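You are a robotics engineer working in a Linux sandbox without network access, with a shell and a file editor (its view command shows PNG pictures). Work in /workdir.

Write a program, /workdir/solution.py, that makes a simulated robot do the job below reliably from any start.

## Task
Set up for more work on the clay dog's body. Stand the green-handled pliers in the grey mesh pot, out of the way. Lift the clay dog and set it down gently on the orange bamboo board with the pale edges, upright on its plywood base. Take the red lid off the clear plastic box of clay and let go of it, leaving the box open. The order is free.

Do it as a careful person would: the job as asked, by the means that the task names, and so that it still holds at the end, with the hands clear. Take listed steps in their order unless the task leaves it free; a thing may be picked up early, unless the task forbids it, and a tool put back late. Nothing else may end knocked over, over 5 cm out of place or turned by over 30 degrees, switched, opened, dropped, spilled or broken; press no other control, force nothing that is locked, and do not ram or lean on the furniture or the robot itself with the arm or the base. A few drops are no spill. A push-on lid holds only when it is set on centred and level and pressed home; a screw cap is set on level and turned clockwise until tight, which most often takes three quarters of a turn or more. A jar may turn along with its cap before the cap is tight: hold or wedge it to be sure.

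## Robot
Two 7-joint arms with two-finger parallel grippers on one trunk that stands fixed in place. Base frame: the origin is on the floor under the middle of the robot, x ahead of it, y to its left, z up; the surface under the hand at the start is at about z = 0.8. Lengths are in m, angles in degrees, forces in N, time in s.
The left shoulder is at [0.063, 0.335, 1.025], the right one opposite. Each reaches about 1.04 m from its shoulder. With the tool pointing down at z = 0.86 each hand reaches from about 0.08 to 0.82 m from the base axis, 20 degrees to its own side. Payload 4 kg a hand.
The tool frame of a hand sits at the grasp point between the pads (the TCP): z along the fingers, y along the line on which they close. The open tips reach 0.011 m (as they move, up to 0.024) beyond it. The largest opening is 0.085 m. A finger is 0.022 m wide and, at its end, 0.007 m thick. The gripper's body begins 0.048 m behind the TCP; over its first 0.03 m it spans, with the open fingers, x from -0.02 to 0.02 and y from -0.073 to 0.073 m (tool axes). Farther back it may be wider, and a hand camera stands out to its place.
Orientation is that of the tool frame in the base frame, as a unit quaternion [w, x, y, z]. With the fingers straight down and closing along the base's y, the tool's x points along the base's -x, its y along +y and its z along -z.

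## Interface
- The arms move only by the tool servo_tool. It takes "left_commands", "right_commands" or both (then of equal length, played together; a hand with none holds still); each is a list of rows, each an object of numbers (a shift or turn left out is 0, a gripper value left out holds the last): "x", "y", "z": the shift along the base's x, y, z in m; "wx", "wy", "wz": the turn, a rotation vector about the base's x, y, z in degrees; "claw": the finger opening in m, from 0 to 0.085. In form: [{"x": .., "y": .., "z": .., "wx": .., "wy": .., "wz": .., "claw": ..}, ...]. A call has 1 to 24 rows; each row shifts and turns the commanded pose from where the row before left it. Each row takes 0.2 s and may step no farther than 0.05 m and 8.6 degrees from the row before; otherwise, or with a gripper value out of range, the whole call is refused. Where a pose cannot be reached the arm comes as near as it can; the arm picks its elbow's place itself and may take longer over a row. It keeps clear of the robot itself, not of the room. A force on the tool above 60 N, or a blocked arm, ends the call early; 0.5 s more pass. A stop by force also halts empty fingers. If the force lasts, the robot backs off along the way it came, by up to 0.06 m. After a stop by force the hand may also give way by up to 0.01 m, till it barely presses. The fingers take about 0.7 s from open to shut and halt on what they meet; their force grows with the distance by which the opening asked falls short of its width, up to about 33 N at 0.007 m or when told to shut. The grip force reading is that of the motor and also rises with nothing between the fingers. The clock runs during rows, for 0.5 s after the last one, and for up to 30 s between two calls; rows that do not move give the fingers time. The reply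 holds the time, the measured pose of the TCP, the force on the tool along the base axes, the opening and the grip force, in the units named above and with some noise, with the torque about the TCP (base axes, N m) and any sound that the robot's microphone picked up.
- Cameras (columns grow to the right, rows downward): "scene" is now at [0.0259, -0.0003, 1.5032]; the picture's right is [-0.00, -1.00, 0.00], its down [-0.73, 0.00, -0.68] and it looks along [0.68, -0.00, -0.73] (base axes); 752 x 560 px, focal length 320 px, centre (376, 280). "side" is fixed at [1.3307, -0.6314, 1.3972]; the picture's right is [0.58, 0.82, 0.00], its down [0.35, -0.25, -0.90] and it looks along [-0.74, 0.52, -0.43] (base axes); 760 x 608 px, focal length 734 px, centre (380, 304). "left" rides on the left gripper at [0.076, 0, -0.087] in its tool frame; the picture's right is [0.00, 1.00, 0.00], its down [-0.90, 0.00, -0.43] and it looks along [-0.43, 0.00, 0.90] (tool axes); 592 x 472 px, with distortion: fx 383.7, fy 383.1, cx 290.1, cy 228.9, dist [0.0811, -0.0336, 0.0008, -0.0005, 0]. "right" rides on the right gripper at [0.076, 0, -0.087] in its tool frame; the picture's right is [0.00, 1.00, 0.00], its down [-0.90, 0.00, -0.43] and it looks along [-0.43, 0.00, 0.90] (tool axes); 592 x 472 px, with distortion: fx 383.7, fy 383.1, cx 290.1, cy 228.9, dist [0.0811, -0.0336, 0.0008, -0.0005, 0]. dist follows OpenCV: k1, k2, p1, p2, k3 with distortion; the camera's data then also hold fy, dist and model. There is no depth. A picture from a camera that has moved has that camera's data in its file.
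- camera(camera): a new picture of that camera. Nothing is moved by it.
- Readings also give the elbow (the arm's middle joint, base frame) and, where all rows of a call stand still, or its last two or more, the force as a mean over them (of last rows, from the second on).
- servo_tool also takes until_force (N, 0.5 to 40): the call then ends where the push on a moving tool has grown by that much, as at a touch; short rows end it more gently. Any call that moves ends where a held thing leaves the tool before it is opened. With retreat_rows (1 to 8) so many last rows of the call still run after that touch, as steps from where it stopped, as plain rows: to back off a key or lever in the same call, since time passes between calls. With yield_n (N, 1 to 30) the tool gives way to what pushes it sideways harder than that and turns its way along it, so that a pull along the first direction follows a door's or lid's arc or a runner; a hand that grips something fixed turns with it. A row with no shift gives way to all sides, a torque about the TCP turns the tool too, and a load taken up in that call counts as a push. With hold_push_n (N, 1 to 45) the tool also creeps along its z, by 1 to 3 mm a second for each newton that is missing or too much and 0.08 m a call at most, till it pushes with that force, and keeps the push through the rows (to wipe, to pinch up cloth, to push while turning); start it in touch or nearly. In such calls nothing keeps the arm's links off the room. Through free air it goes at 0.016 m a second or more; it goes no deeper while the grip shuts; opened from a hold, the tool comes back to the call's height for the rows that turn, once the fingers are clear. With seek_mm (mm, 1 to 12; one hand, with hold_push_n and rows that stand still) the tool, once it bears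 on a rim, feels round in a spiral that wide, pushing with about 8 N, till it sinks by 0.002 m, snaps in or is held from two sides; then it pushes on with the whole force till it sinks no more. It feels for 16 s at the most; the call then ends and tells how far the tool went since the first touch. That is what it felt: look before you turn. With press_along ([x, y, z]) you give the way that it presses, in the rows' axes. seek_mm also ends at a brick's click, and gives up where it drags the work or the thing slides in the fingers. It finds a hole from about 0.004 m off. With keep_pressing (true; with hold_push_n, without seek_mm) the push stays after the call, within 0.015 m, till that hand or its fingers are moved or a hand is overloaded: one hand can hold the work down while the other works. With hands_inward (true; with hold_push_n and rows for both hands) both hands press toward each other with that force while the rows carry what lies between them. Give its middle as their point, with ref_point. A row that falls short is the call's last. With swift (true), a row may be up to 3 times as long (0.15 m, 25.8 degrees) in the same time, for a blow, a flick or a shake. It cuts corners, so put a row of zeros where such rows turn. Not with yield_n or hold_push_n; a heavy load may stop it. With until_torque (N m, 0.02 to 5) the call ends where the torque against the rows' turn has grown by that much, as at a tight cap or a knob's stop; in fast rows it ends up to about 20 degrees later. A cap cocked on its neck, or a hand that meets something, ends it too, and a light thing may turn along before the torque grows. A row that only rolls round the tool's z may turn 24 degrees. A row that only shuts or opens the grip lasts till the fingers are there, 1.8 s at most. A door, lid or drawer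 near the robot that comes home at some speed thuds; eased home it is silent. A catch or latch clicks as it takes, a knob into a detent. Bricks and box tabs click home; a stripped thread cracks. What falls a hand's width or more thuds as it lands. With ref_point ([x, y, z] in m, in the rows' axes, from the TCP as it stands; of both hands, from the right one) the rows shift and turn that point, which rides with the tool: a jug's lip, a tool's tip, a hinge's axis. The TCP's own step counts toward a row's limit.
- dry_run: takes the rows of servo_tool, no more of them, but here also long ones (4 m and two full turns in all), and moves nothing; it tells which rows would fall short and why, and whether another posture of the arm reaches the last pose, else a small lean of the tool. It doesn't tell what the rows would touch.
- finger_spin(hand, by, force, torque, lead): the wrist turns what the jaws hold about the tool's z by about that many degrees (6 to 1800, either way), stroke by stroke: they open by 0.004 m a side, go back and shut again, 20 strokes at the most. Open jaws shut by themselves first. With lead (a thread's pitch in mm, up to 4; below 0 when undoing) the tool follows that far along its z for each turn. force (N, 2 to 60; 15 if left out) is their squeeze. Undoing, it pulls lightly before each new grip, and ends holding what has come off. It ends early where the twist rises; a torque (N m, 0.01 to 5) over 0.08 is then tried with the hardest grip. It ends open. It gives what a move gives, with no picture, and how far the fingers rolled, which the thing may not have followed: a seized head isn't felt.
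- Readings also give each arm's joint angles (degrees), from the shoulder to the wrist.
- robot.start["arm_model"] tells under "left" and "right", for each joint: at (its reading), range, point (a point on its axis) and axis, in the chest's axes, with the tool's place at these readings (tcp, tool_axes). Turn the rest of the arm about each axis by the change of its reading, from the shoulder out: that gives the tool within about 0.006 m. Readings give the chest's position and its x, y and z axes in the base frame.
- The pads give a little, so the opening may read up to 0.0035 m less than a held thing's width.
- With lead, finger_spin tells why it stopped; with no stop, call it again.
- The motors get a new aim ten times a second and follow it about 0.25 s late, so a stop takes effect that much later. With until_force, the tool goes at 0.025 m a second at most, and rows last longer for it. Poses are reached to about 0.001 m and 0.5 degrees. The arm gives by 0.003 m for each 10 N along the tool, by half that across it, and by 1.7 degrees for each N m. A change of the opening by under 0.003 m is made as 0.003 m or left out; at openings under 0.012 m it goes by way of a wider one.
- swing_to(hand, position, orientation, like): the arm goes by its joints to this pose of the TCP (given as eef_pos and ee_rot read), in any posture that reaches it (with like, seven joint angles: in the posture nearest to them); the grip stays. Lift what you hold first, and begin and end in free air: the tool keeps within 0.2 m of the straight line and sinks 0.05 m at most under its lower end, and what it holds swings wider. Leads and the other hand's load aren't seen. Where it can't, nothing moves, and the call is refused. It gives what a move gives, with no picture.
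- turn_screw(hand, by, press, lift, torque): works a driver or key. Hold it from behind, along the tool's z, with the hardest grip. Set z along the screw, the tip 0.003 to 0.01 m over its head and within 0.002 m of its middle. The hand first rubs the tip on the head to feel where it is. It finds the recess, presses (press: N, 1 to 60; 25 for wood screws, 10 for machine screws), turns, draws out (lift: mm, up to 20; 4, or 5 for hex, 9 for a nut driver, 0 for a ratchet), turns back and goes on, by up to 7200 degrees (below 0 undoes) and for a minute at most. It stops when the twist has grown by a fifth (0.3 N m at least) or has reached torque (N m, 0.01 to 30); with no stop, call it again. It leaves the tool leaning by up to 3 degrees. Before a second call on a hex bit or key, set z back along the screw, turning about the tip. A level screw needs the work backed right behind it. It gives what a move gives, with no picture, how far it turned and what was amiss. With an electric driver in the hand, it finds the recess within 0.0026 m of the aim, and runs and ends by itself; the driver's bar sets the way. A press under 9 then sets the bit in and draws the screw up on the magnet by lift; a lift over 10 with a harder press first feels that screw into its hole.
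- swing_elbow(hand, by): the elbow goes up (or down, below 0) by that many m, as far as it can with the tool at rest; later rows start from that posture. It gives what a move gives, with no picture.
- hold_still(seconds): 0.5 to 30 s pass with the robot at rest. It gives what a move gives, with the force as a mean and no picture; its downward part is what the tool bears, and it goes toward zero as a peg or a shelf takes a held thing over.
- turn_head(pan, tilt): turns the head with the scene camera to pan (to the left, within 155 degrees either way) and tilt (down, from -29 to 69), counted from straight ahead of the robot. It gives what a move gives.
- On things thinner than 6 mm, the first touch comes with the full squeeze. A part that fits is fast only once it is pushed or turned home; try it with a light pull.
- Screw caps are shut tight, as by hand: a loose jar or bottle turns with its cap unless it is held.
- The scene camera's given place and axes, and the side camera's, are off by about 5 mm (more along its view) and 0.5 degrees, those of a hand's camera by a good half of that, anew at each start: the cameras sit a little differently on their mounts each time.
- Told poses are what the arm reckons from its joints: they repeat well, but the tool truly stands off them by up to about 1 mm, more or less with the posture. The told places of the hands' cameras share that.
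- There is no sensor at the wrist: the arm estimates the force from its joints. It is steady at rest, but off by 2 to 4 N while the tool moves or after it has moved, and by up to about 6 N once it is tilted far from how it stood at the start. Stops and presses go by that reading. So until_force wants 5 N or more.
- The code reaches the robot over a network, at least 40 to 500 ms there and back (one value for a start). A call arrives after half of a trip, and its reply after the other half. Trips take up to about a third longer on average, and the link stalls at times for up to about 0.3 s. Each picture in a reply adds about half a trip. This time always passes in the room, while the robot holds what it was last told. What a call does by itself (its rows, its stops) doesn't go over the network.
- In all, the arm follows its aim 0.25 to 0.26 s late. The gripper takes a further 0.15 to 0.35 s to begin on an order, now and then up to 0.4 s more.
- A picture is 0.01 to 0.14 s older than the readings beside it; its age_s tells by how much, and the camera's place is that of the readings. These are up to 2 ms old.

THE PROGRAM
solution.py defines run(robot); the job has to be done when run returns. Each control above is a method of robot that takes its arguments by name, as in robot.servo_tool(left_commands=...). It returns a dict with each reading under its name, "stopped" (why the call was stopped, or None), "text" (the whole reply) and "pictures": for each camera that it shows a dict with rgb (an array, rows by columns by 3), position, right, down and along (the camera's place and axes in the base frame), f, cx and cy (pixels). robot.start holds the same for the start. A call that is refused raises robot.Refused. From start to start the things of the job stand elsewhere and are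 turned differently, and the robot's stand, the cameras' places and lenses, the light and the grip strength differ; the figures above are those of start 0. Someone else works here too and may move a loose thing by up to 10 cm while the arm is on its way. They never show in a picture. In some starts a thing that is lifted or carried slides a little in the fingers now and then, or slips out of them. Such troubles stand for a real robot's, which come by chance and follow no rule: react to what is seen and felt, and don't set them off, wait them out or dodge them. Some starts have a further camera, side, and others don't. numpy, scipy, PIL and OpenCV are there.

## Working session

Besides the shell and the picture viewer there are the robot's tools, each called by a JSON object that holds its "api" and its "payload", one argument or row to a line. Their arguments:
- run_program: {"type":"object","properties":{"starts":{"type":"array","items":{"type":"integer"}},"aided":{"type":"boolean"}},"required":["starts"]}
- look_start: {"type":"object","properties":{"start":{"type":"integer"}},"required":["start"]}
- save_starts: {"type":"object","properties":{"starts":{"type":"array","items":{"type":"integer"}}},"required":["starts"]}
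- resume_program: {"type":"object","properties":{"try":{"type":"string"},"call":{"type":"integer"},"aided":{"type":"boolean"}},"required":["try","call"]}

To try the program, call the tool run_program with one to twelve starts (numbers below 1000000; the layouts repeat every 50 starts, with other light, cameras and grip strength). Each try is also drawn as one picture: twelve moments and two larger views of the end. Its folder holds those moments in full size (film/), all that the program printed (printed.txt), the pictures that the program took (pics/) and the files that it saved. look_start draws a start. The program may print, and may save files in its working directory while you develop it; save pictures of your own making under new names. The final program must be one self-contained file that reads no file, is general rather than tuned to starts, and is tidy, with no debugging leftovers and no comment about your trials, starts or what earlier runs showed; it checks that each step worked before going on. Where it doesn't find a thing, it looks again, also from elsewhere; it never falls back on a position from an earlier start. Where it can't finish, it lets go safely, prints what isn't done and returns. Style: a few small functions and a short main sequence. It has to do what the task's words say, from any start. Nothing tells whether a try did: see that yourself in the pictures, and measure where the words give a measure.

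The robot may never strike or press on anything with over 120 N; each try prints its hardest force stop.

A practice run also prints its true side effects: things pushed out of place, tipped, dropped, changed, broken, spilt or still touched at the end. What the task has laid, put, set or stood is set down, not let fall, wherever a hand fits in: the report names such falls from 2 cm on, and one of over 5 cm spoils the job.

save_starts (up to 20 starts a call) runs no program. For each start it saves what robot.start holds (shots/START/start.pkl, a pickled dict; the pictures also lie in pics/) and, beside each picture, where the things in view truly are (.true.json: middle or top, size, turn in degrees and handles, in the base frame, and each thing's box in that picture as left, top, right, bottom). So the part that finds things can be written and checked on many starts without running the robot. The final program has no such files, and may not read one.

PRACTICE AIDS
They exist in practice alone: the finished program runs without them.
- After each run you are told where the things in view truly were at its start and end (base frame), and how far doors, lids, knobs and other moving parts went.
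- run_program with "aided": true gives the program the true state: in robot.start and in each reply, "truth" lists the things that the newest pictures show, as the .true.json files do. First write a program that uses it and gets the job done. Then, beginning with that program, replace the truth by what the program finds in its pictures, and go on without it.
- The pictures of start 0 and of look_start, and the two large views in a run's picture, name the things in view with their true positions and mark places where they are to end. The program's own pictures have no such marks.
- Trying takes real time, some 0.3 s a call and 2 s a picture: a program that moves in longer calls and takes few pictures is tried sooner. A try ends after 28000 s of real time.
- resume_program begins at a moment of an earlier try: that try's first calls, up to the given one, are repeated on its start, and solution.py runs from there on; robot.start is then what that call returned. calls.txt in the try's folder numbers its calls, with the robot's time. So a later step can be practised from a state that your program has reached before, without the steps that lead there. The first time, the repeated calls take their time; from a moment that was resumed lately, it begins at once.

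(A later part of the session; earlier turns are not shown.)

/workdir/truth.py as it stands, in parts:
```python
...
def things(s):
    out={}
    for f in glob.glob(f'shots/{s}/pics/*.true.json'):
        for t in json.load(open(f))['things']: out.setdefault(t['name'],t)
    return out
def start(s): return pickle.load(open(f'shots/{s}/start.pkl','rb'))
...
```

View /workdir/runs/014_start13/film.png

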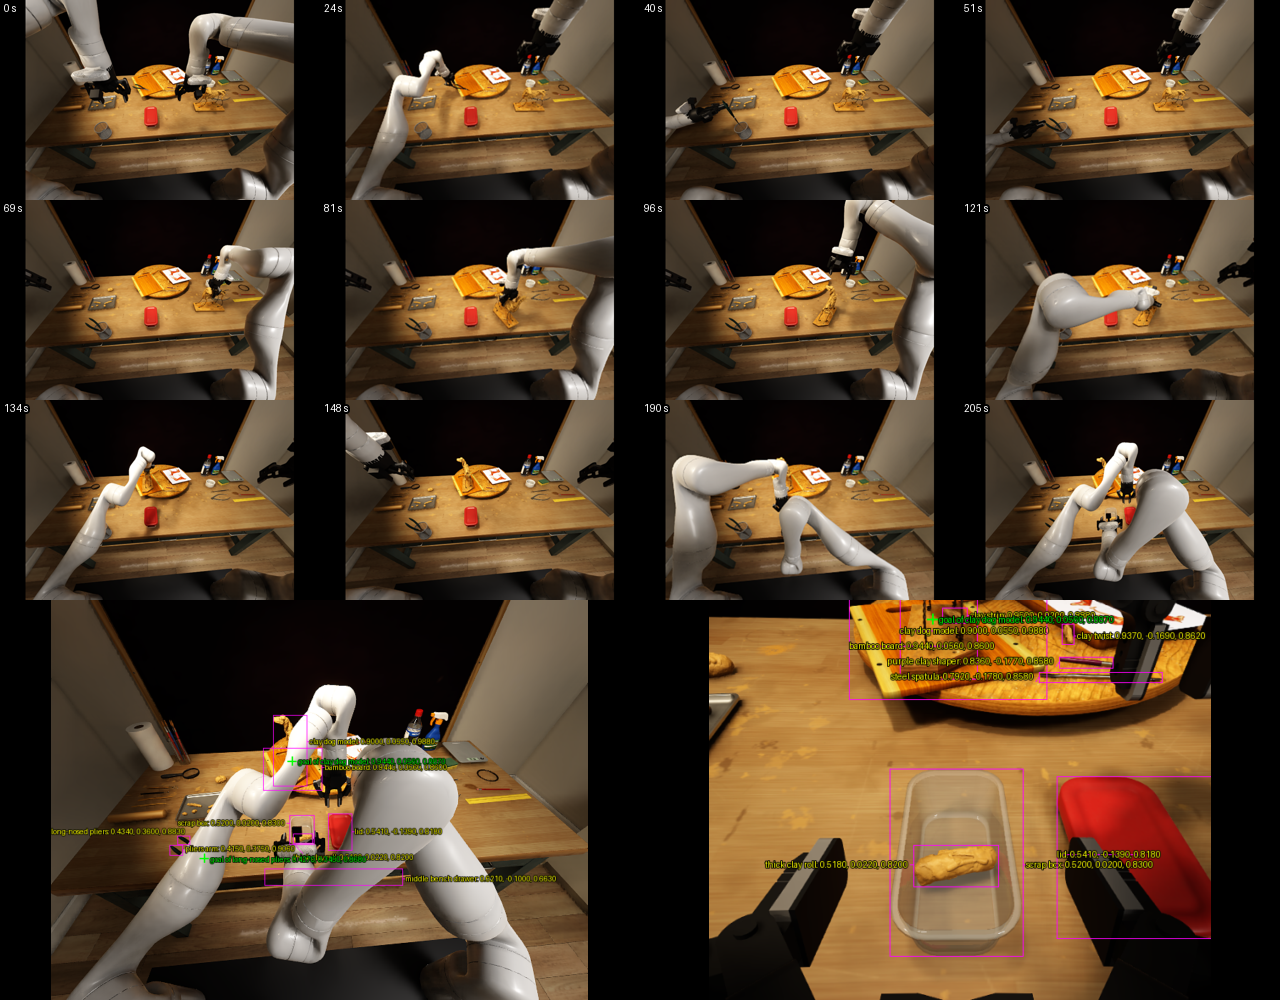

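```bash
cd /workdir && cat lib.py && cat e9.py
```

```text
import numpy as np, cv2, pickle
from scipy.spatial.transform import Rotation as Rot

def log(*a):
    with open('log.txt','a') as f: print(*a,file=f)
def unit(v):
    v=np.asarray(v,float); return v/np.linalg.norm(v)
def frame(z,y):
    z=unit(z); y=np.asarray(y,float); y=unit(y-z*(y@z)); return np.column_stack([np.cross(y,z),y,z])
def rot(axis,deg): return Rot.from_rotvec(unit(axis)*np.radians(deg)).as_matrix()
DOWN=frame([0,0,-1],[0,1,0])
def quat(R):
    q=Rot.from_matrix(R).as_quat(); return [float(q[3]),float(q[0]),float(q[1]),float(q[2])]
CAM_P=np.array([0.076,0,-0.087]); CAM_A=unit([-0.4284,0,0.9036])
class Bot:
    def __init__(s,robot):
        s.r=robot; s.last=robot.start; s.n=0; s.truth={}; s.note(robot.start)
    def note(s,rep):
        if 'left_eef_pos' in rep: s.last=rep
        t=rep.get('truth')
        if t:
            if isinstance(t,dict): t=t.get('things',t)
            try:
                for x in t: s.truth[x['name']]=x
            except Exception as e: print('truth?',t)
        return rep
    def pose(s,h):
        q=s.last[h+'_ee_rot']; return np.array(s.last[h+'_eef_pos'],float),Rot.from_quat([q[1],q[2],q[3],q[0]]).as_matrix()
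    def rows(s,h,p,R,claw=None,step=0.04,turn=8.0,n=None):
        p0,R0=s.pose(h); d=np.asarray(p,float)-p0; w=np.degrees(Rot.from_matrix(R@R0.T).as_rotvec())
        n=n or max(1,int(np.ceil(max(np.linalg.norm(d)/step,np.linalg.norm(w)/turn))))
        row=dict(zip(['x','y','z','wx','wy','wz'],map(float,np.r_[d,w]/n)))
        if claw is not None: row['claw']=claw
        return [dict(row) for _ in range(n)]
    def move(s,h,p,R=None,claw=None,step=0.04,turn=8.0,say=True,**kw):
        if R is None: R=s.pose(h)[1]
        rows=s.rows(h,p,R,claw,step,turn)
        for i in range(0,len(rows),24):
            rep=s.note(s.r.servo_tool(**{h+'_commands':rows[i:i+24]},**kw))
            if rep['stopped']: break
        if say: s.say(h,p,R)
        return rep
    def say(s,h,p=None,R=None):
        p1,R1=s.pose(h); l=s.last
        e='' if p is None else 'err %s %.1f'%(np.round((p1-p)*1000,1),np.degrees(Rot.from_matrix(R@R1.T).magnitude()))
        log('t%.1f'%l['clock'],h,np.round(p1,4),e,'F',l[h+'_ft_force'],'M',l[h+'_moment'],'w',l[h+'_gripper_width'],'g',l[h+'_grasp_force'],'q',np.round(l[h+'_joint angles']).astype(int).tolist(),(l['stopped'] or '')[:70],[x for x in l['text'].split('\n') if 'sound' in x.lower()] or '')
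    def grip(s,h,w):
        rep=s.note(s.r.servo_tool(**{h+'_commands':[{'claw':w}]})); s.say(h); return rep
    def swing(s,h,p,R,like=None):
        kw={} if like is None else {'like':list(map(float,like))}
        rep=s.note(s.r.swing_to(hand=h,position=list(map(float,p)),orientation=quat(R),**kw)); s.say(h,p,R); return rep
    def pic(s,c,name=None):
        rep=s.note(s.r.camera(camera=c)); P=rep['pictures'][c]
        if name: pickle.dump((P,dict(s.truth),{k:v for k,v in s.last.items() if k!='pictures'}),open(name+'.pkl','wb')); cv2.imwrite(name+'.png',P['rgb'][:,:,::-1])
        return P
def view_pose(target,R,dist):
    return np.asarray(target,float)-R@CAM_A*dist-R@CAM_P

class Kin:
    def __init__(s,start,h):
        m=start['arm_model'][h]; A=np.array(start['chest axes'],float).T; c=np.array(start['chest position'],float)
        s.at=np.radians(m['at']); s.lim=np.radians(m['range']); s.pt=np.array(m['point'])@A.T+c
        s.ax=np.array([unit(a) for a in m['axis']])@A.T; s.tcp=A@np.array(m['tcp'])+c; s.R=A@np.array(m['tool_axes']).T
        u,_,v=np.linalg.svd(s.R); s.R=u@v
    def fk(s,q):
        R=np.eye(3); t=np.zeros(3); P=[]; A=[]
        for p,a,d in zip(s.pt,s.ax,q-s.at):
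            P.append(R@p+t); A.append(R@a)
            Q=cv2.Rodrigues(a*d)[0]; t=t+R@(p-Q@p); R=R@Q
        return R@s.tcp+t,R@s.R,np.array(P),np.array(A)
    def ik(s,p,R,q,it=60,margin=np.radians(3)):
        q=np.array(q,float)
        for _ in range(it):
            p0,R0,P,A=s.fk(q); e=np.r_[p-p0,0.3*cv2.Rodrigues(R@R0.T)[0].ravel()]
            if np.linalg.norm(e)<3e-4: return q
            J=np.vstack([np.cross(A,p0-P).T,0.3*A.T])
            dq=J.T@np.linalg.solve(J@J.T+1e-4*np.eye(6),e)
            stuck=((q<=s.lim[:,0]+margin)&(dq<0))|((q>=s.lim[:,1]-margin)&(dq>0))
            if stuck.any():
                J[:,stuck]=0; dq=J.T@np.linalg.solve(J@J.T+1e-4*np.eye(6),e)
            q=np.clip(q+dq*min(1,0.4/np.abs(dq).max()),s.lim[:,0]+margin,s.lim[:,1]-margin)
        return None

def hand(az,tilt,spin=0):
    "fingers lean `tilt` from straight down toward azimuth az, camera on the far/upper side, then spun about the vertical"
    return rot([0,0,1],az)@rot([0,1,0],-tilt)@rot([0,0,1],180+spin)@DOWN
def posture(k,h,p,R,near=None,n=14):
    rng=np.random.default_rng(0); best=None
    for i in range(n):
        az=np.arctan2(p[1]-k.pt[1][1],p[0]-k.pt[1][0])
        q0=np.radians([0,35,0,80,0,50,-90 if i%2 else 0]); q0[0]=az*(1 if h=='right' else -1)
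        if i>1: q0=q0+rng.normal(0,1,7)*[.5,.3,.6,.3,1.2,.8,1.5]
        q=k.ik(np.array(p,float),R,np.clip(q0,k.lim[:,0],k.lim[:,1]))
        if q is None: continue
        P=k.fk(q)[2]; m=np.minimum(q-k.lim[:,0],k.lim[:,1]-q); m[3]+=0.3
        c=-P[3][2]*3+np.sum(np.maximum(0,0.6-m)**2)*3+0.1*abs(q[4])+0.15*abs(q[2])+0.15*abs(q[0])
        if best is None or c<best[0]: best=(c,q)
    return None if best is None else np.degrees(best[1])
def go(b,h,p,R):
    k=Kin(b.r.start,h) if 'arm_model' in b.r.start else b.kin[h]
    q=posture(k,h,p,R)
    if q is None: print('NO IK',h,p); return False
    b.swing(h,p,R,like=q); return True
def ext(w): return 0.0236-0.0568+np.sqrt(0.05715**2-(w/2-0.006)**2)
def dirn(az): return np.array([np.cos(np.radians(az)),np.sin(np.radians(az)),0])
Z=np.array([0,0,1.])
def show(b,*names):
    for n in names:
        t=b.truth[n]; log('   ',n,t['centre'],t.get('yaw'),'tilt',t.get('tilt'),t.get('foot_top_z'))
def wrap(a): return (a+180)%360-180
def radial(k,p): return np.degrees(np.arctan2(p[1]-k.pt[1][1],p[0]-k.pt[1][0]))
def stretch(k,p,R): return np.linalg.norm(p-R[:,2]*0.309-k.pt[1])
def align(a,b):
    return Rot.align_vectors([b],[a])[0].as_matrix()
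def peek(b,h,*names):
    b.pic('scene'); p,R=b.pose(h)
    for n in names:
        t=b.truth[n]; log('   ',n,t['centre'],t.get('yaw'),'tilt',t.get('tilt'),'in hand',np.round(R.T@(np.array(t['centre'])-p)*1000).tolist())
PL,DOG,POT='long-nosed pliers','clay dog model','tool pot'
def pliers(b):
    T=b.truth; k=b.kin['left']
    for again in range(2):
        t=T[PL]; yaw=t['yaw']
        G=np.array(t['centre'])+dirn(yaw)*-0.056+dirn(yaw+90)*-0.0115; G[2]=0.8715
        for tau in range(0,40,2):
            R=rot(dirn(yaw),tau)@frame([0,0,-1],np.cross(-Z,-dirn(yaw)))
            s=ext(0.011)-(0.0045+0.0055*np.sin(np.radians(tau)))/np.cos(np.radians(tau)); p=G-R[:,2]*s
            if stretch(k,p+Z*0.05-[0.01,0,0],R)<0.722: break
        if not again: b.move('left',p-R[:,2]*0.05+Z*0.12-[0.1,0,0],R)
        b.move('left',p-R[:,2]*0.05,R,claw=0.024); b.pic('left','p0'); show(b,PL)
    b.move('left',p,R,step=0.005,until_force=6)
    b.grip('left',0.0); b.pic('left','p1'); peek(b,'left',PL)
    b.move('left',p+Z*0.02,R,step=0.01)
    b.move('left',p+Z*0.1-[0.1,0,0],R); b.pic('left','p2'); peek(b,'left',PL,POT)
    n_t=R.T@(G+dirn(yaw)*0.139+dirn(yaw+90)*0.0043-p); a_t=R.T@dirn(yaw-16)
    for again in range(2):
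        pot=np.array(T[POT]['centre']); az=radial(k,pot)-75
        R2=hand(az,90); R2=align(R2@a_t,-Z)@R2
        tip=np.array([pot[0],pot[1],0.807]); p2=tip-R2@n_t
        b.move('left',p2+Z*(0.13 if again else 0.2),R2); b.pic('left','p3'); peek(b,'left',PL,POT)
    b.move('left',p2+Z*0.03,R2,step=0.02)
    b.move('left',p2-Z*0.01,R2,step=0.004,until_force=5); peek(b,'left',PL,POT)
    p2=b.pose('left')[0]+Z*0.001; b.move('left',p2,R2)
    b.grip('left',0.024); peek(b,'left',PL,POT)
    b.move('left',p2-R2[:,2]*0.07,R2,step=0.01); b.pic('left','p5');peek(b,'left',PL,POT)
    b.move('left',p2-R2[:,2]*0.07+Z*0.25,R2,claw=0.085)
def dog_grip(o,h,lean,spin,level):
    return o*[1,1,0]+dirn(h)*0.012+dirn(h+90)*-0.020+Z*(level+0.160+0.012*(lean/50)**2),hand(h,lean,spin)
def dog_now(b): t=b.truth[DOG]; return np.array(t['centre']),t['yaw']+90
def take_dog(b,h,lean,spin):
    for again in range(2):
        o,hd=dog_now(b); p,R=dog_grip(o,hd,lean,spin,0.8)
        if not again: go(b,h,p-R[:,2]*0.09+Z*0.16,R)
        b.move(h,p-R[:,2]*0.09,R); b.pic(h,'d0'+h); show(b,DOG)
    b.move(h,p,R,step=0.01,until_force=8); b.grip(h,0.0); peek(b,h,DOG)
    b.move(h,p+Z*0.02,R,step=0.005); b.pic(h,'d1'+h); peek(b,h,DOG)
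    return o,hd
def put_dog(b,h):
    p,R=b.pose(h); b.move(h,p-Z*0.04,R,step=0.002,until_force=6); peek(b,h,DOG)
    p,R=b.pose(h); b.grip(h,0.085); b.move(h,p-R[:,2]*0.08,R,step=0.02); b.move(h,p-R[:,2]*0.12+Z*0.1,R); peek(b,h,DOG)
def dog(b):
    T=b.truth; k=b.kin['right']; board=np.array(T['bamboo board']['centre']); o,hd=dog_now(b)
    stage=board+[-0.40,-0.30,0]; goal=-40
    rel=wrap(hd-radial(k,o))
    lean,spin=(25,0) if abs(rel)<100 else (0,180)
    o,hd=take_dog(b,'right',lean,spin)
    q7=wrap(hd+spin-radial(k,o)); q7b=wrap(goal+spin-radial(k,stage)); turn=q7b-q7+radial(k,stage)-radial(k,o)
    n=int(abs(turn)/60)+1
    p,R=dog_grip(stage,hd,lean,spin,0.82); b.move('right',p,R,step=0.025); peek(b,'right',DOG)
    for i in range(n):
        p,R=dog_grip(stage,hd+turn*(i+1)/n,lean,spin,0.82); b.move('right',p,R,step=0.025,turn=6)
    peek(b,'right',DOG); put_dog(b,'right')
    go(b,'right',[0.35,-0.5,1.25],hand(-20,25))
    take_dog(b,'left',48,0); o,hd=dog_now(b); k=b.kin['left']
    p,R=dog_grip(o,hd,48,0,0.89); b.move('left',p,R,step=0.02)
    tgt=board+dirn(21)*-0.035+dirn(111)*0.018
    p,R=dog_grip(tgt,5,48,0,0.885); log('stretch',stretch(k,p,R)); b.move('left',p,R,step=0.025,turn=6); peek(b,'left',DOG)
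    put_dog(b,'left')
def lid(b):
    T=b.truth; b.move('left',[0.45,0.3,1.25],hand(0,25)); b.pic('scene'); c=np.array(T['lid']['centre']); show(b,'lid')
    R=hand(0,70); g=np.array([c[0]-0.056,c[1],0.8185])
    b.move('right',[0.38,-0.15,1.2],hand(20,40))
    b.swing('right',g+[-0.015,0,0.17],R,like=[70,50,-26,113,-82,-93,9])
    b.move('right',g+[-0.045,0,0.08],R); b.pic('right','l0'); c=np.array(T['lid']['centre']); show(b,'lid');g=np.array([c[0]-0.056,c[1],0.8185])
    b.move('right',g+[-0.045,0,0.02],R,step=0.02)
    b.move('right',g+[-0.02,0,0.002],R,step=0.005,until_force=6)
    b.move('right',g,R,step=0.005,until_force=6); b.grip('right',0.0)
    Rl=hand(0,-10); p=c+[-0.035,0.043,0]; p[2]=0.91
    b.move('left',p+[0.05,0.02,0.17],Rl,claw=0.03); b.move('left',p,Rl)
    b.move('left',p-[0,0,0.035],Rl,step=0.002,until_force=5)
    p=b.pose('left')[0]+[0,0,0.0008]; b.move('left',p,Rl); b.grip('left',0.0)
    for dz in (0.005,0.01,0.015,0.02,0.03,0.05): b.move('left',p+[0,0,dz],Rl,step=0.002)
    b.pic('right','l1'); show(b,'lid','scrap box')
    b.move('left',p+[0.02,-0.16,0.05],Rl,step=0.02)
    b.move('left',p+[0.02,-0.16,-0.03],Rl,step=0.02); b.pic('left'); show(b,'lid')
    b.move('left',p+[0.02,-0.16,-0.06],Rl,step=0.003,until_force=5); p=b.pose('left')[0]; b.grip('left',0.03); b.move('left',p+[0.03,0,0.15],Rl)
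    b.grip('right',0.085); b.move('right',g+[-0.045,0,0.015],R,step=0.01); b.move('right',g+[-0.045,0,0.15],R); b.pic('scene','end'); show(b,'lid','scrap box',PL,DOG)
def run(robot):
    b=Bot(robot); b.kin={h:Kin(robot.start,h) for h in ('left','right')}
    go(b,'left',[0.48,0.28,1.28],hand(0,25)); go(b,'right',[0.47,-0.27,1.3],hand(0,25))
    pliers(b); b.move('left',[0.35,0.4,1.28],hand(0,25)); dog(b); lid(b)
```

```bash
cd /workdir && cat geo.py truth.py mk.sh lg.sh mont.py; ls; ls runs shots view | head -150
```

```text
import numpy as np, cv2, pickle
def K(P): return np.array([[P['f'],0,P['cx']],[0,P.get('fy',P['f']),P['cy']],[0,0,1.]])
def axes(P): return np.array([P['right'],P['down'],P['along']],float)
def rays(P,uv):
    uv=np.asarray(uv,float).reshape(-1,1,2); n=cv2.undistortPoints(uv,K(P),np.asarray(P.get('dist',np.zeros(5)),float)).reshape(-1,2)
    return np.c_[n,np.ones(len(n))]@axes(P)
def on(P,uv,val,ax=2):
    r=rays(P,uv); c=np.asarray(P['position']); return c+r*((val-c[ax])/r[:,ax])[:,None]
def proj(P,X):
    X=np.asarray(X,float); q=(X-np.asarray(P['position']))@axes(P).T; x=q[...,0]/q[...,2]; y=q[...,1]/q[...,2]
    k1,k2,p1,p2,k3=P.get('dist',np.zeros(5)); r2=x*x+y*y; s=1+k1*r2+k2*r2*r2+k3*r2**3
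    return np.stack([P['cx']+P['f']*(x*s+2*p1*x*y+p2*(r2+2*x*x)),P['cy']+P.get('fy',P['f'])*(y*s+p1*(r2+2*y*y)+2*p2*x*y)],-1)
def load(f): return pickle.load(open(f,'rb'))
def cloud(Pa,Pb,near=0.16,block=5):
    ca,cb=np.asarray(Pa['position']),np.asarray(Pb['position']); B=np.linalg.norm(cb-ca)
    x=(cb-ca)/B; y=np.cross(Pa['along'],x); y/=np.linalg.norm(y); A=np.array([x,y,np.cross(x,y)])
    h,w=Pa['rgb'].shape[:2]; f=Pa['f']; n=int(np.ceil(f*B/near/16))*16
    Kn=np.array([[f,0,w/2+n],[0,f,h/2],[0,0,1.]]); ims=[]
    for P in (Pa,Pb):
        m=cv2.initUndistortRectifyMap(K(P),np.asarray(P['dist'],float),A@axes(P).T,Kn,(w+n,h),cv2.CV_32FC1)
        ims.append(cv2.remap(P['rgb'],*m,cv2.INTER_CUBIC))
    d=cv2.StereoSGBM_create(0,n,block,P1=8*3*block**2,P2=32*3*block**2,disp12MaxDiff=1,uniquenessRatio=10,speckleWindowSize=100,speckleRange=1,mode=cv2.STEREO_SGBM_MODE_HH).compute(*ims)/16.
    v,u=np.nonzero(d>5); z=f*B/d[v,u]
    X=np.c_[(u-Kn[0,2])/f*z,(v-Kn[1,2])/f*z,z]@A+ca
    return X,ims[0][v,u],d,ims[0]
def ortho(P,c,az,z,half,res):
    a=np.radians(az); u=np.arange(-half[0],half[0],res); v=np.arange(half[1],-half[1],-res); U,V=np.meshgrid(u,v)
    X=np.stack([c[0]+U*np.cos(a)-V*np.sin(a),c[1]+U*np.sin(a)+V*np.cos(a),np.full(U.shape,z)],-1)
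    m=proj(P,X).astype(np.float32); return cv2.remap(P['rgb'],m[...,0],m[...,1],cv2.INTER_CUBIC)
def grid(im,half,res,step):
    im=np.ascontiguousarray(im[:,:,::-1])
    for g in np.arange(-1,1,step):
        x=int(round((g+half[0])/res)); y=int(round((half[1]-g)/res))
        if 0<=x<im.shape[1]: im[::5,x]=255; cv2.putText(im,'%d'%round(g*1000),(x+1,10),0,.35,(255,255,255))
        if 0<=y<im.shape[0]: im[y,::5]=255; cv2.putText(im,'%d'%round(g*1000),(1,y-1),0,.35,(255,255,255))
    return im
import json,glob,pickle
def things(s):
    out={}
    for f in glob.glob(f'shots/{s}/pics/*.true.json'):
        for t in json.load(open(f))['things']: out.setdefault(t['name'],t)
    return out
def start(s): return pickle.load(open(f'shots/{s}/start.pkl','rb'))
if __name__=='__main__':
    for n in ['long-nosed pliers','tool pot','clay dog model','bamboo board','lid','scrap box']:
        print(n)
        for s in range(30):
            t=things(s).get(n)
            print('  ',s,t and (t['centre'],t.get('size'),t.get('yaw'),t.get('tilt'),t.get('foot_top_z')))
    for s in range(30):
        d=start(s); print(s,d['left_eef_pos'],d['right_eef_pos'],d['chest position'],d['head pan, tilt'],list(d['pictures']),d['pictures']['scene']['f'],d['pictures']['scene']['rgb'].shape, d['pictures']['left']['f'],d['pictures']['left']['rgb'].shape)
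#!/bin/bash
cat lib.py $1 > solution.py
#!/bin/bash
sed -E 's/ M \[[^]]*\]//;s/ q \[[^]]*\]//;s/err \[[^]]*\] 0\.[0-9] //;s/ g [0-9.]+//;s/stopped in row [0-9]+ \([a-z]+ hand\): //;s/the force on the tool changed.*/TOUCH/;s/\.0([],])/\1/g;s/  +/ /g;s/long-nosed //;s/clay dog model/dog/' $1/log.txt
import sys,cv2,numpy as np
out=sys.argv[1]; cols=int(sys.argv[2]); sc=float(sys.argv[3]); ims=[cv2.imread(f) for f in sys.argv[4:]]
ims=[cv2.resize(i,None,fx=sc,fy=sc,interpolation=cv2.INTER_CUBIC if sc>1 else cv2.INTER_AREA) for i in ims]
h=max(i.shape[0] for i in ims); w=max(i.shape[1] for i in ims); rows=-(-len(ims)//cols)
W=np.zeros((rows*h,cols*w,3),np.uint8)
for k,i in enumerate(ims): W[k//cols*h:k//cols*h+i.shape[0],k%cols*w:k%cols*w+i.shape[1]]=i
cv2.imwrite(out,W)
a1.py
a2.py
a3.py
dogcloud.npy
e1.py
e2.py
e3.py
e4.py
e5.py
e6.py
e7.py
e8.py
e9.py
geo.py
k1.py
k2.py
lg.sh
lib.py
mk.sh
mont.py
pics
runs
shots
solution.py
start0
truth.py
view
runs:
003_start0
004_start0
005_start0
006_start0
007_start0
008_start0
009_start0
010_start0
010_start10
010_start11
010_start18
011_start13
012_start13
013_start13
014_start13

shots:
0
1
10
11
12
13
14
15
16
17
18
19
2
20
21
22
23
24
25
26
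27
28
29
3
4
5
6
7
8
9

view:
a.png
m0.png
m1.png
```

View /workdir/start0/pics/000_scene.png

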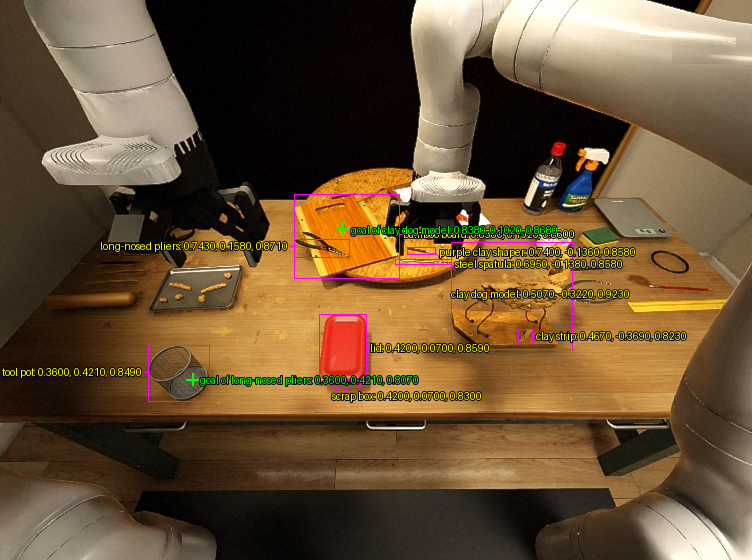

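```bash
cd /workdir && python3 - <<'E'
import truth,numpy as np
for s in range(30):
    T=truth.things(s); d=truth.start(s)
    f=lambda n:(np.round(T[n]['centre'][:2],3).tolist(),T[n].get('yaw')) if n in T else None
    print(s,'dog',f('clay dog model'),'pot',f('tool pot'),'lid',f('lid'),'brd',f('bamboo board'),'pl',f('long-nosed pliers'),np.round(d['chest position'],3),d['head pan, tilt'])
print(list(truth.things(0)))
E
python3 mont.py view/a.png 2 1 runs/010_start10/lsurvey.png runs/010_start10/rsurvey_a.png runs/010_start10/board_a.png runs/010_start10/pliers.png
```

```text
0 dog ([0.507, -0.322], 179.0) pot ([0.36, 0.421], -120.0) lid ([0.42, 0.07], 0.0) brd ([0.838, 0.102], -69.0) pl ([0.743, 0.158], -121.0) [-0.    -0.     1.025] [-0.2, 47.2]
1 dog ([0.429, -0.347], 38.0) pot ([0.506, 0.139], 87.0) lid ([0.47, 0.02], 0.0) brd ([0.888, 0.052], -69.0) pl ([0.793, 0.108], -121.0) [-0.    -0.     1.025] [-15.0, 55.2]
2 dog ([0.605, -0.317], -172.0) pot ([0.451, 0.424], 95.0) lid ([0.52, 0.12], 0.0) brd ([0.938, 0.152], -69.0) pl ([0.843, 0.208], -121.0) [-0.     0.     1.025] [-2.4, 53.4]
3 dog ([0.438, -0.423], 168.0) pot ([0.343, 0.212], -50.0) lid ([0.42, 0.07], 0.0) brd ([0.838, 0.102], -69.0) pl ([0.743, 0.158], -121.0) [-0.    -0.     1.025] [-16.8, 57.7]
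4 dog ([0.581, -0.295], 180.0) pot ([0.538, 0.247], 146.0) lid ([0.47, 0.02], 0.0) brd ([0.888, 0.052], -69.0) pl ([0.793, 0.108], -121.0) [ 0.    -0.     1.025] [-13.4, 41.5]
5 dog ([0.553, -0.234], 150.0) pot ([0.383, 0.42], 24.0) lid ([0.47, 0.07], 0.0) brd ([0.888, 0.102], -69.0) pl ([0.793, 0.158], -121.0) [-0.    -0.     1.025] [2.1, 50.2]
6 dog ([0.483, -0.389], 180.0) pot ([0.443, 0.132], 84.0) lid ([0.47, 0.02], 0.0) brd ([0.888, 0.052], -69.0) pl ([0.793, 0.108], -121.0) [ 0.    -0.     1.025] [-19.2, 49.6]
7 dog ([0.459, -0.47], -27.0) pot ([0.339, 0.392], 121.0) lid ([0.42, 0.02], 0.0) brd ([0.838, 0.052], -69.0) pl ([0.743, 0.108], -121.0) [-0.     0.     1.025] [-7.6, 50.6]
8 dog ([0.506, -0.181], 173.0) pot ([0.369, 0.36], 30.0) lid ([0.42, 0.12], 0.0) brd ([0.838, 0.152], -69.0) pl ([0.743, 0.208], -121.0) [-0.     0.     1.025] [10.5, 52.0]
9 dog ([0.465, -0.22], 18.0) pot ([0.532, 0.27], -10.0) lid ([0.52, 0.07], 0.0) brd ([0.938, 0.102], -69.0) pl ([0.843, 0.158], -121.0) [0.    0.    1.025] [-10.7, 49.4]
10 dog ([0.485, -0.424], -91.0) pot ([0.543, 0.346], 169.0) lid ([0.52, 0.07], 0.0) brd ([0.938, 0.102], -69.0) pl ([0.843, 0.158], -121.0) [-0.    -0.     1.025] [-9.9, 52.7]
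11 dog ([0.572, -0.287], -3.0) pot ([0.494, 0.414], -110.0) lid ([0.47, 0.02], 0.0) brd ([0.888, 0.052], -69.0) pl ([0.793, 0.108], -121.0) [-0.     0.     1.025] [1.9, 46.7]
12 dog ([0.491, -0.346], -108.0) pot ([0.372, 0.321], 140.0) lid ([0.42, 0.07], 0.0) brd ([0.838, 0.102], -69.0) pl ([0.743, 0.158], -121.0) [-0.    -0.     1.025] [-5.5, 46.0]
13 dog ([0.599, -0.475], -3.0) pot ([0.428, 0.345], -103.0) lid ([0.52, 0.02], 0.0) brd ([0.938, 0.052], -69.0) pl ([0.843, 0.108], -121.0) [ 0.    -0.     1.025] [-4.6, 44.7]
14 dog ([0.371, -0.406], 23.0) pot ([0.4, 0.349], -74.0) lid ([0.42, 0.07], 0.0) brd ([0.838, 0.102], -69.0) pl ([0.743, 0.158], -121.0) [-0.     0.     1.025] [-11.5, 46.9]
15 dog ([0.428, -0.142], 115.0) pot ([0.382, 0.211], -139.0) lid ([0.42, 0.07], 0.0) brd ([0.838, 0.102], -69.0) pl ([0.743, 0.158], -121.0) [-0.    -0.     1.025] [-11.7, 50.8]
16 dog ([0.45, -0.159], 180.0) pot ([0.389, 0.28], -100.0) lid ([0.47, 0.07], 0.0) brd ([0.888, 0.102], -69.0) pl ([0.793, 0.158], -121.0) [-0.     0.     1.025] [4.2, 41.4]
17 dog ([0.561, -0.175], -25.0) pot ([0.462, 0.377], -168.0) lid ([0.47, 0.07], 0.0) brd ([0.888, 0.102], -69.0) pl ([0.793, 0.158], -121.0) [-0.     0.     1.025] [11.4, 46.2]
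18 dog ([0.591, -0.294], 108.0) pot ([0.443, 0.229], -84.0) lid ([0.52, 0.07], 0.0) brd ([0.938, 0.102], -69.0) pl ([0.843, 0.158], -121.0) [-0.     0.     1.025] [-1.5, 40.5]
19 dog ([0.485, -0.436], -21.0) pot ([0.539, 0.352], -97.0) lid ([0.47, 0.07], 0.0) brd ([0.888, 0.102], -69.0) pl ([0.793, 0.158], -121.0) [-0.    -0.     1.025] [-11.3, 47.9]
20 dog ([0.475, -0.253], 63.0) pot ([0.497, 0.389], 102.0) lid ([0.47, 0.07], 0.0) brd ([0.888, 0.102], -69.0) pl ([0.793, 0.158], -121.0) [ 0.    -0.     1.025] [-1.3, 53.3]
21 dog ([0.468, -0.293], -166.0) pot ([0.396, 0.286], 3.0) lid ([0.47, 0.07], 0.0) brd ([0.888, 0.102], -69.0) pl ([0.793, 0.158], -121.0) [0.    0.    1.025] [-10.4, 53.3]
22 dog ([0.501, -0.336], -141.0) pot ([0.651, 0.226], -94.0) lid ([0.52, 0.02], 0.0) brd ([0.938, 0.052], -69.0) pl ([0.843, 0.108], -121.0) [ 0.    -0.     1.025] [-17.2, 47.2]
23 dog ([0.452, -0.241], -9.0) pot ([0.591, 0.159], 168.0) lid ([0.47, 0.02], 0.0) brd ([0.888, 0.052], -69.0) pl ([0.793, 0.108], -121.0) [0.    0.    1.025] [-13.1, 52.0]
24 dog ([0.528, -0.319], 56.0) pot ([0.389, 0.242], 71.0) lid ([0.47, 0.07], 0.0) brd ([0.888, 0.102], -69.0) pl ([0.793, 0.158], -121.0) [-0.    -0.     1.025] [-9.3, 52.5]
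25 dog ([0.437, -0.088], -11.0) pot ([0.466, 0.487], -93.0) lid ([0.47, 0.12], 0.0) brd ([0.888, 0.152], -69.0) pl ([0.793, 0.208], -121.0) [-0.    -0.     1.025] [8.4, 49.5]
26 dog ([0.506, -0.417], 8.0) pot ([0.602, 0.269], -174.0) lid ([0.52, 0.02], 0.0) brd ([0.938, 0.052], -69.0) pl ([0.843, 0.108], -121.0) [-0.     0.     1.025] [-13.1, 45.0]
27 dog ([0.53, -0.351], -70.0) pot ([0.395, 0.281], 65.0) lid ([0.42, 0.02], 0.0) brd ([0.838, 0.052], -69.0) pl ([0.743, 0.108], -121.0) [ 0.    -0.     1.025] [-6.2, 44.9]
28 dog ([0.401, -0.384], -141.0) pot ([0.476, 0.242], 174.0) lid ([0.42, 0.02], 0.0) brd ([0.838, 0.052], -69.0) pl ([0.743, 0.108], -121.0) [-0.     0.     1.025] [-14.3, 48.2]
29 dog ([0.51, -0.161], 66.0) pot ([0.579, 0.266], -56.0) lid ([0.52, 0.02], 0.0) brd ([0.938, 0.052], -69.0) pl ([0.843, 0.108], -121.0) [-0.    -0.     1.025] [4.3, 42.8]
['long-nosed pliers', 'tool pot', 'clay dog model', 'bamboo board', 'scrap box', 'lid', 'thick clay roll', 'steel spatula', 'purple clay shaper', 'clay strip', 'clay nugget']
```

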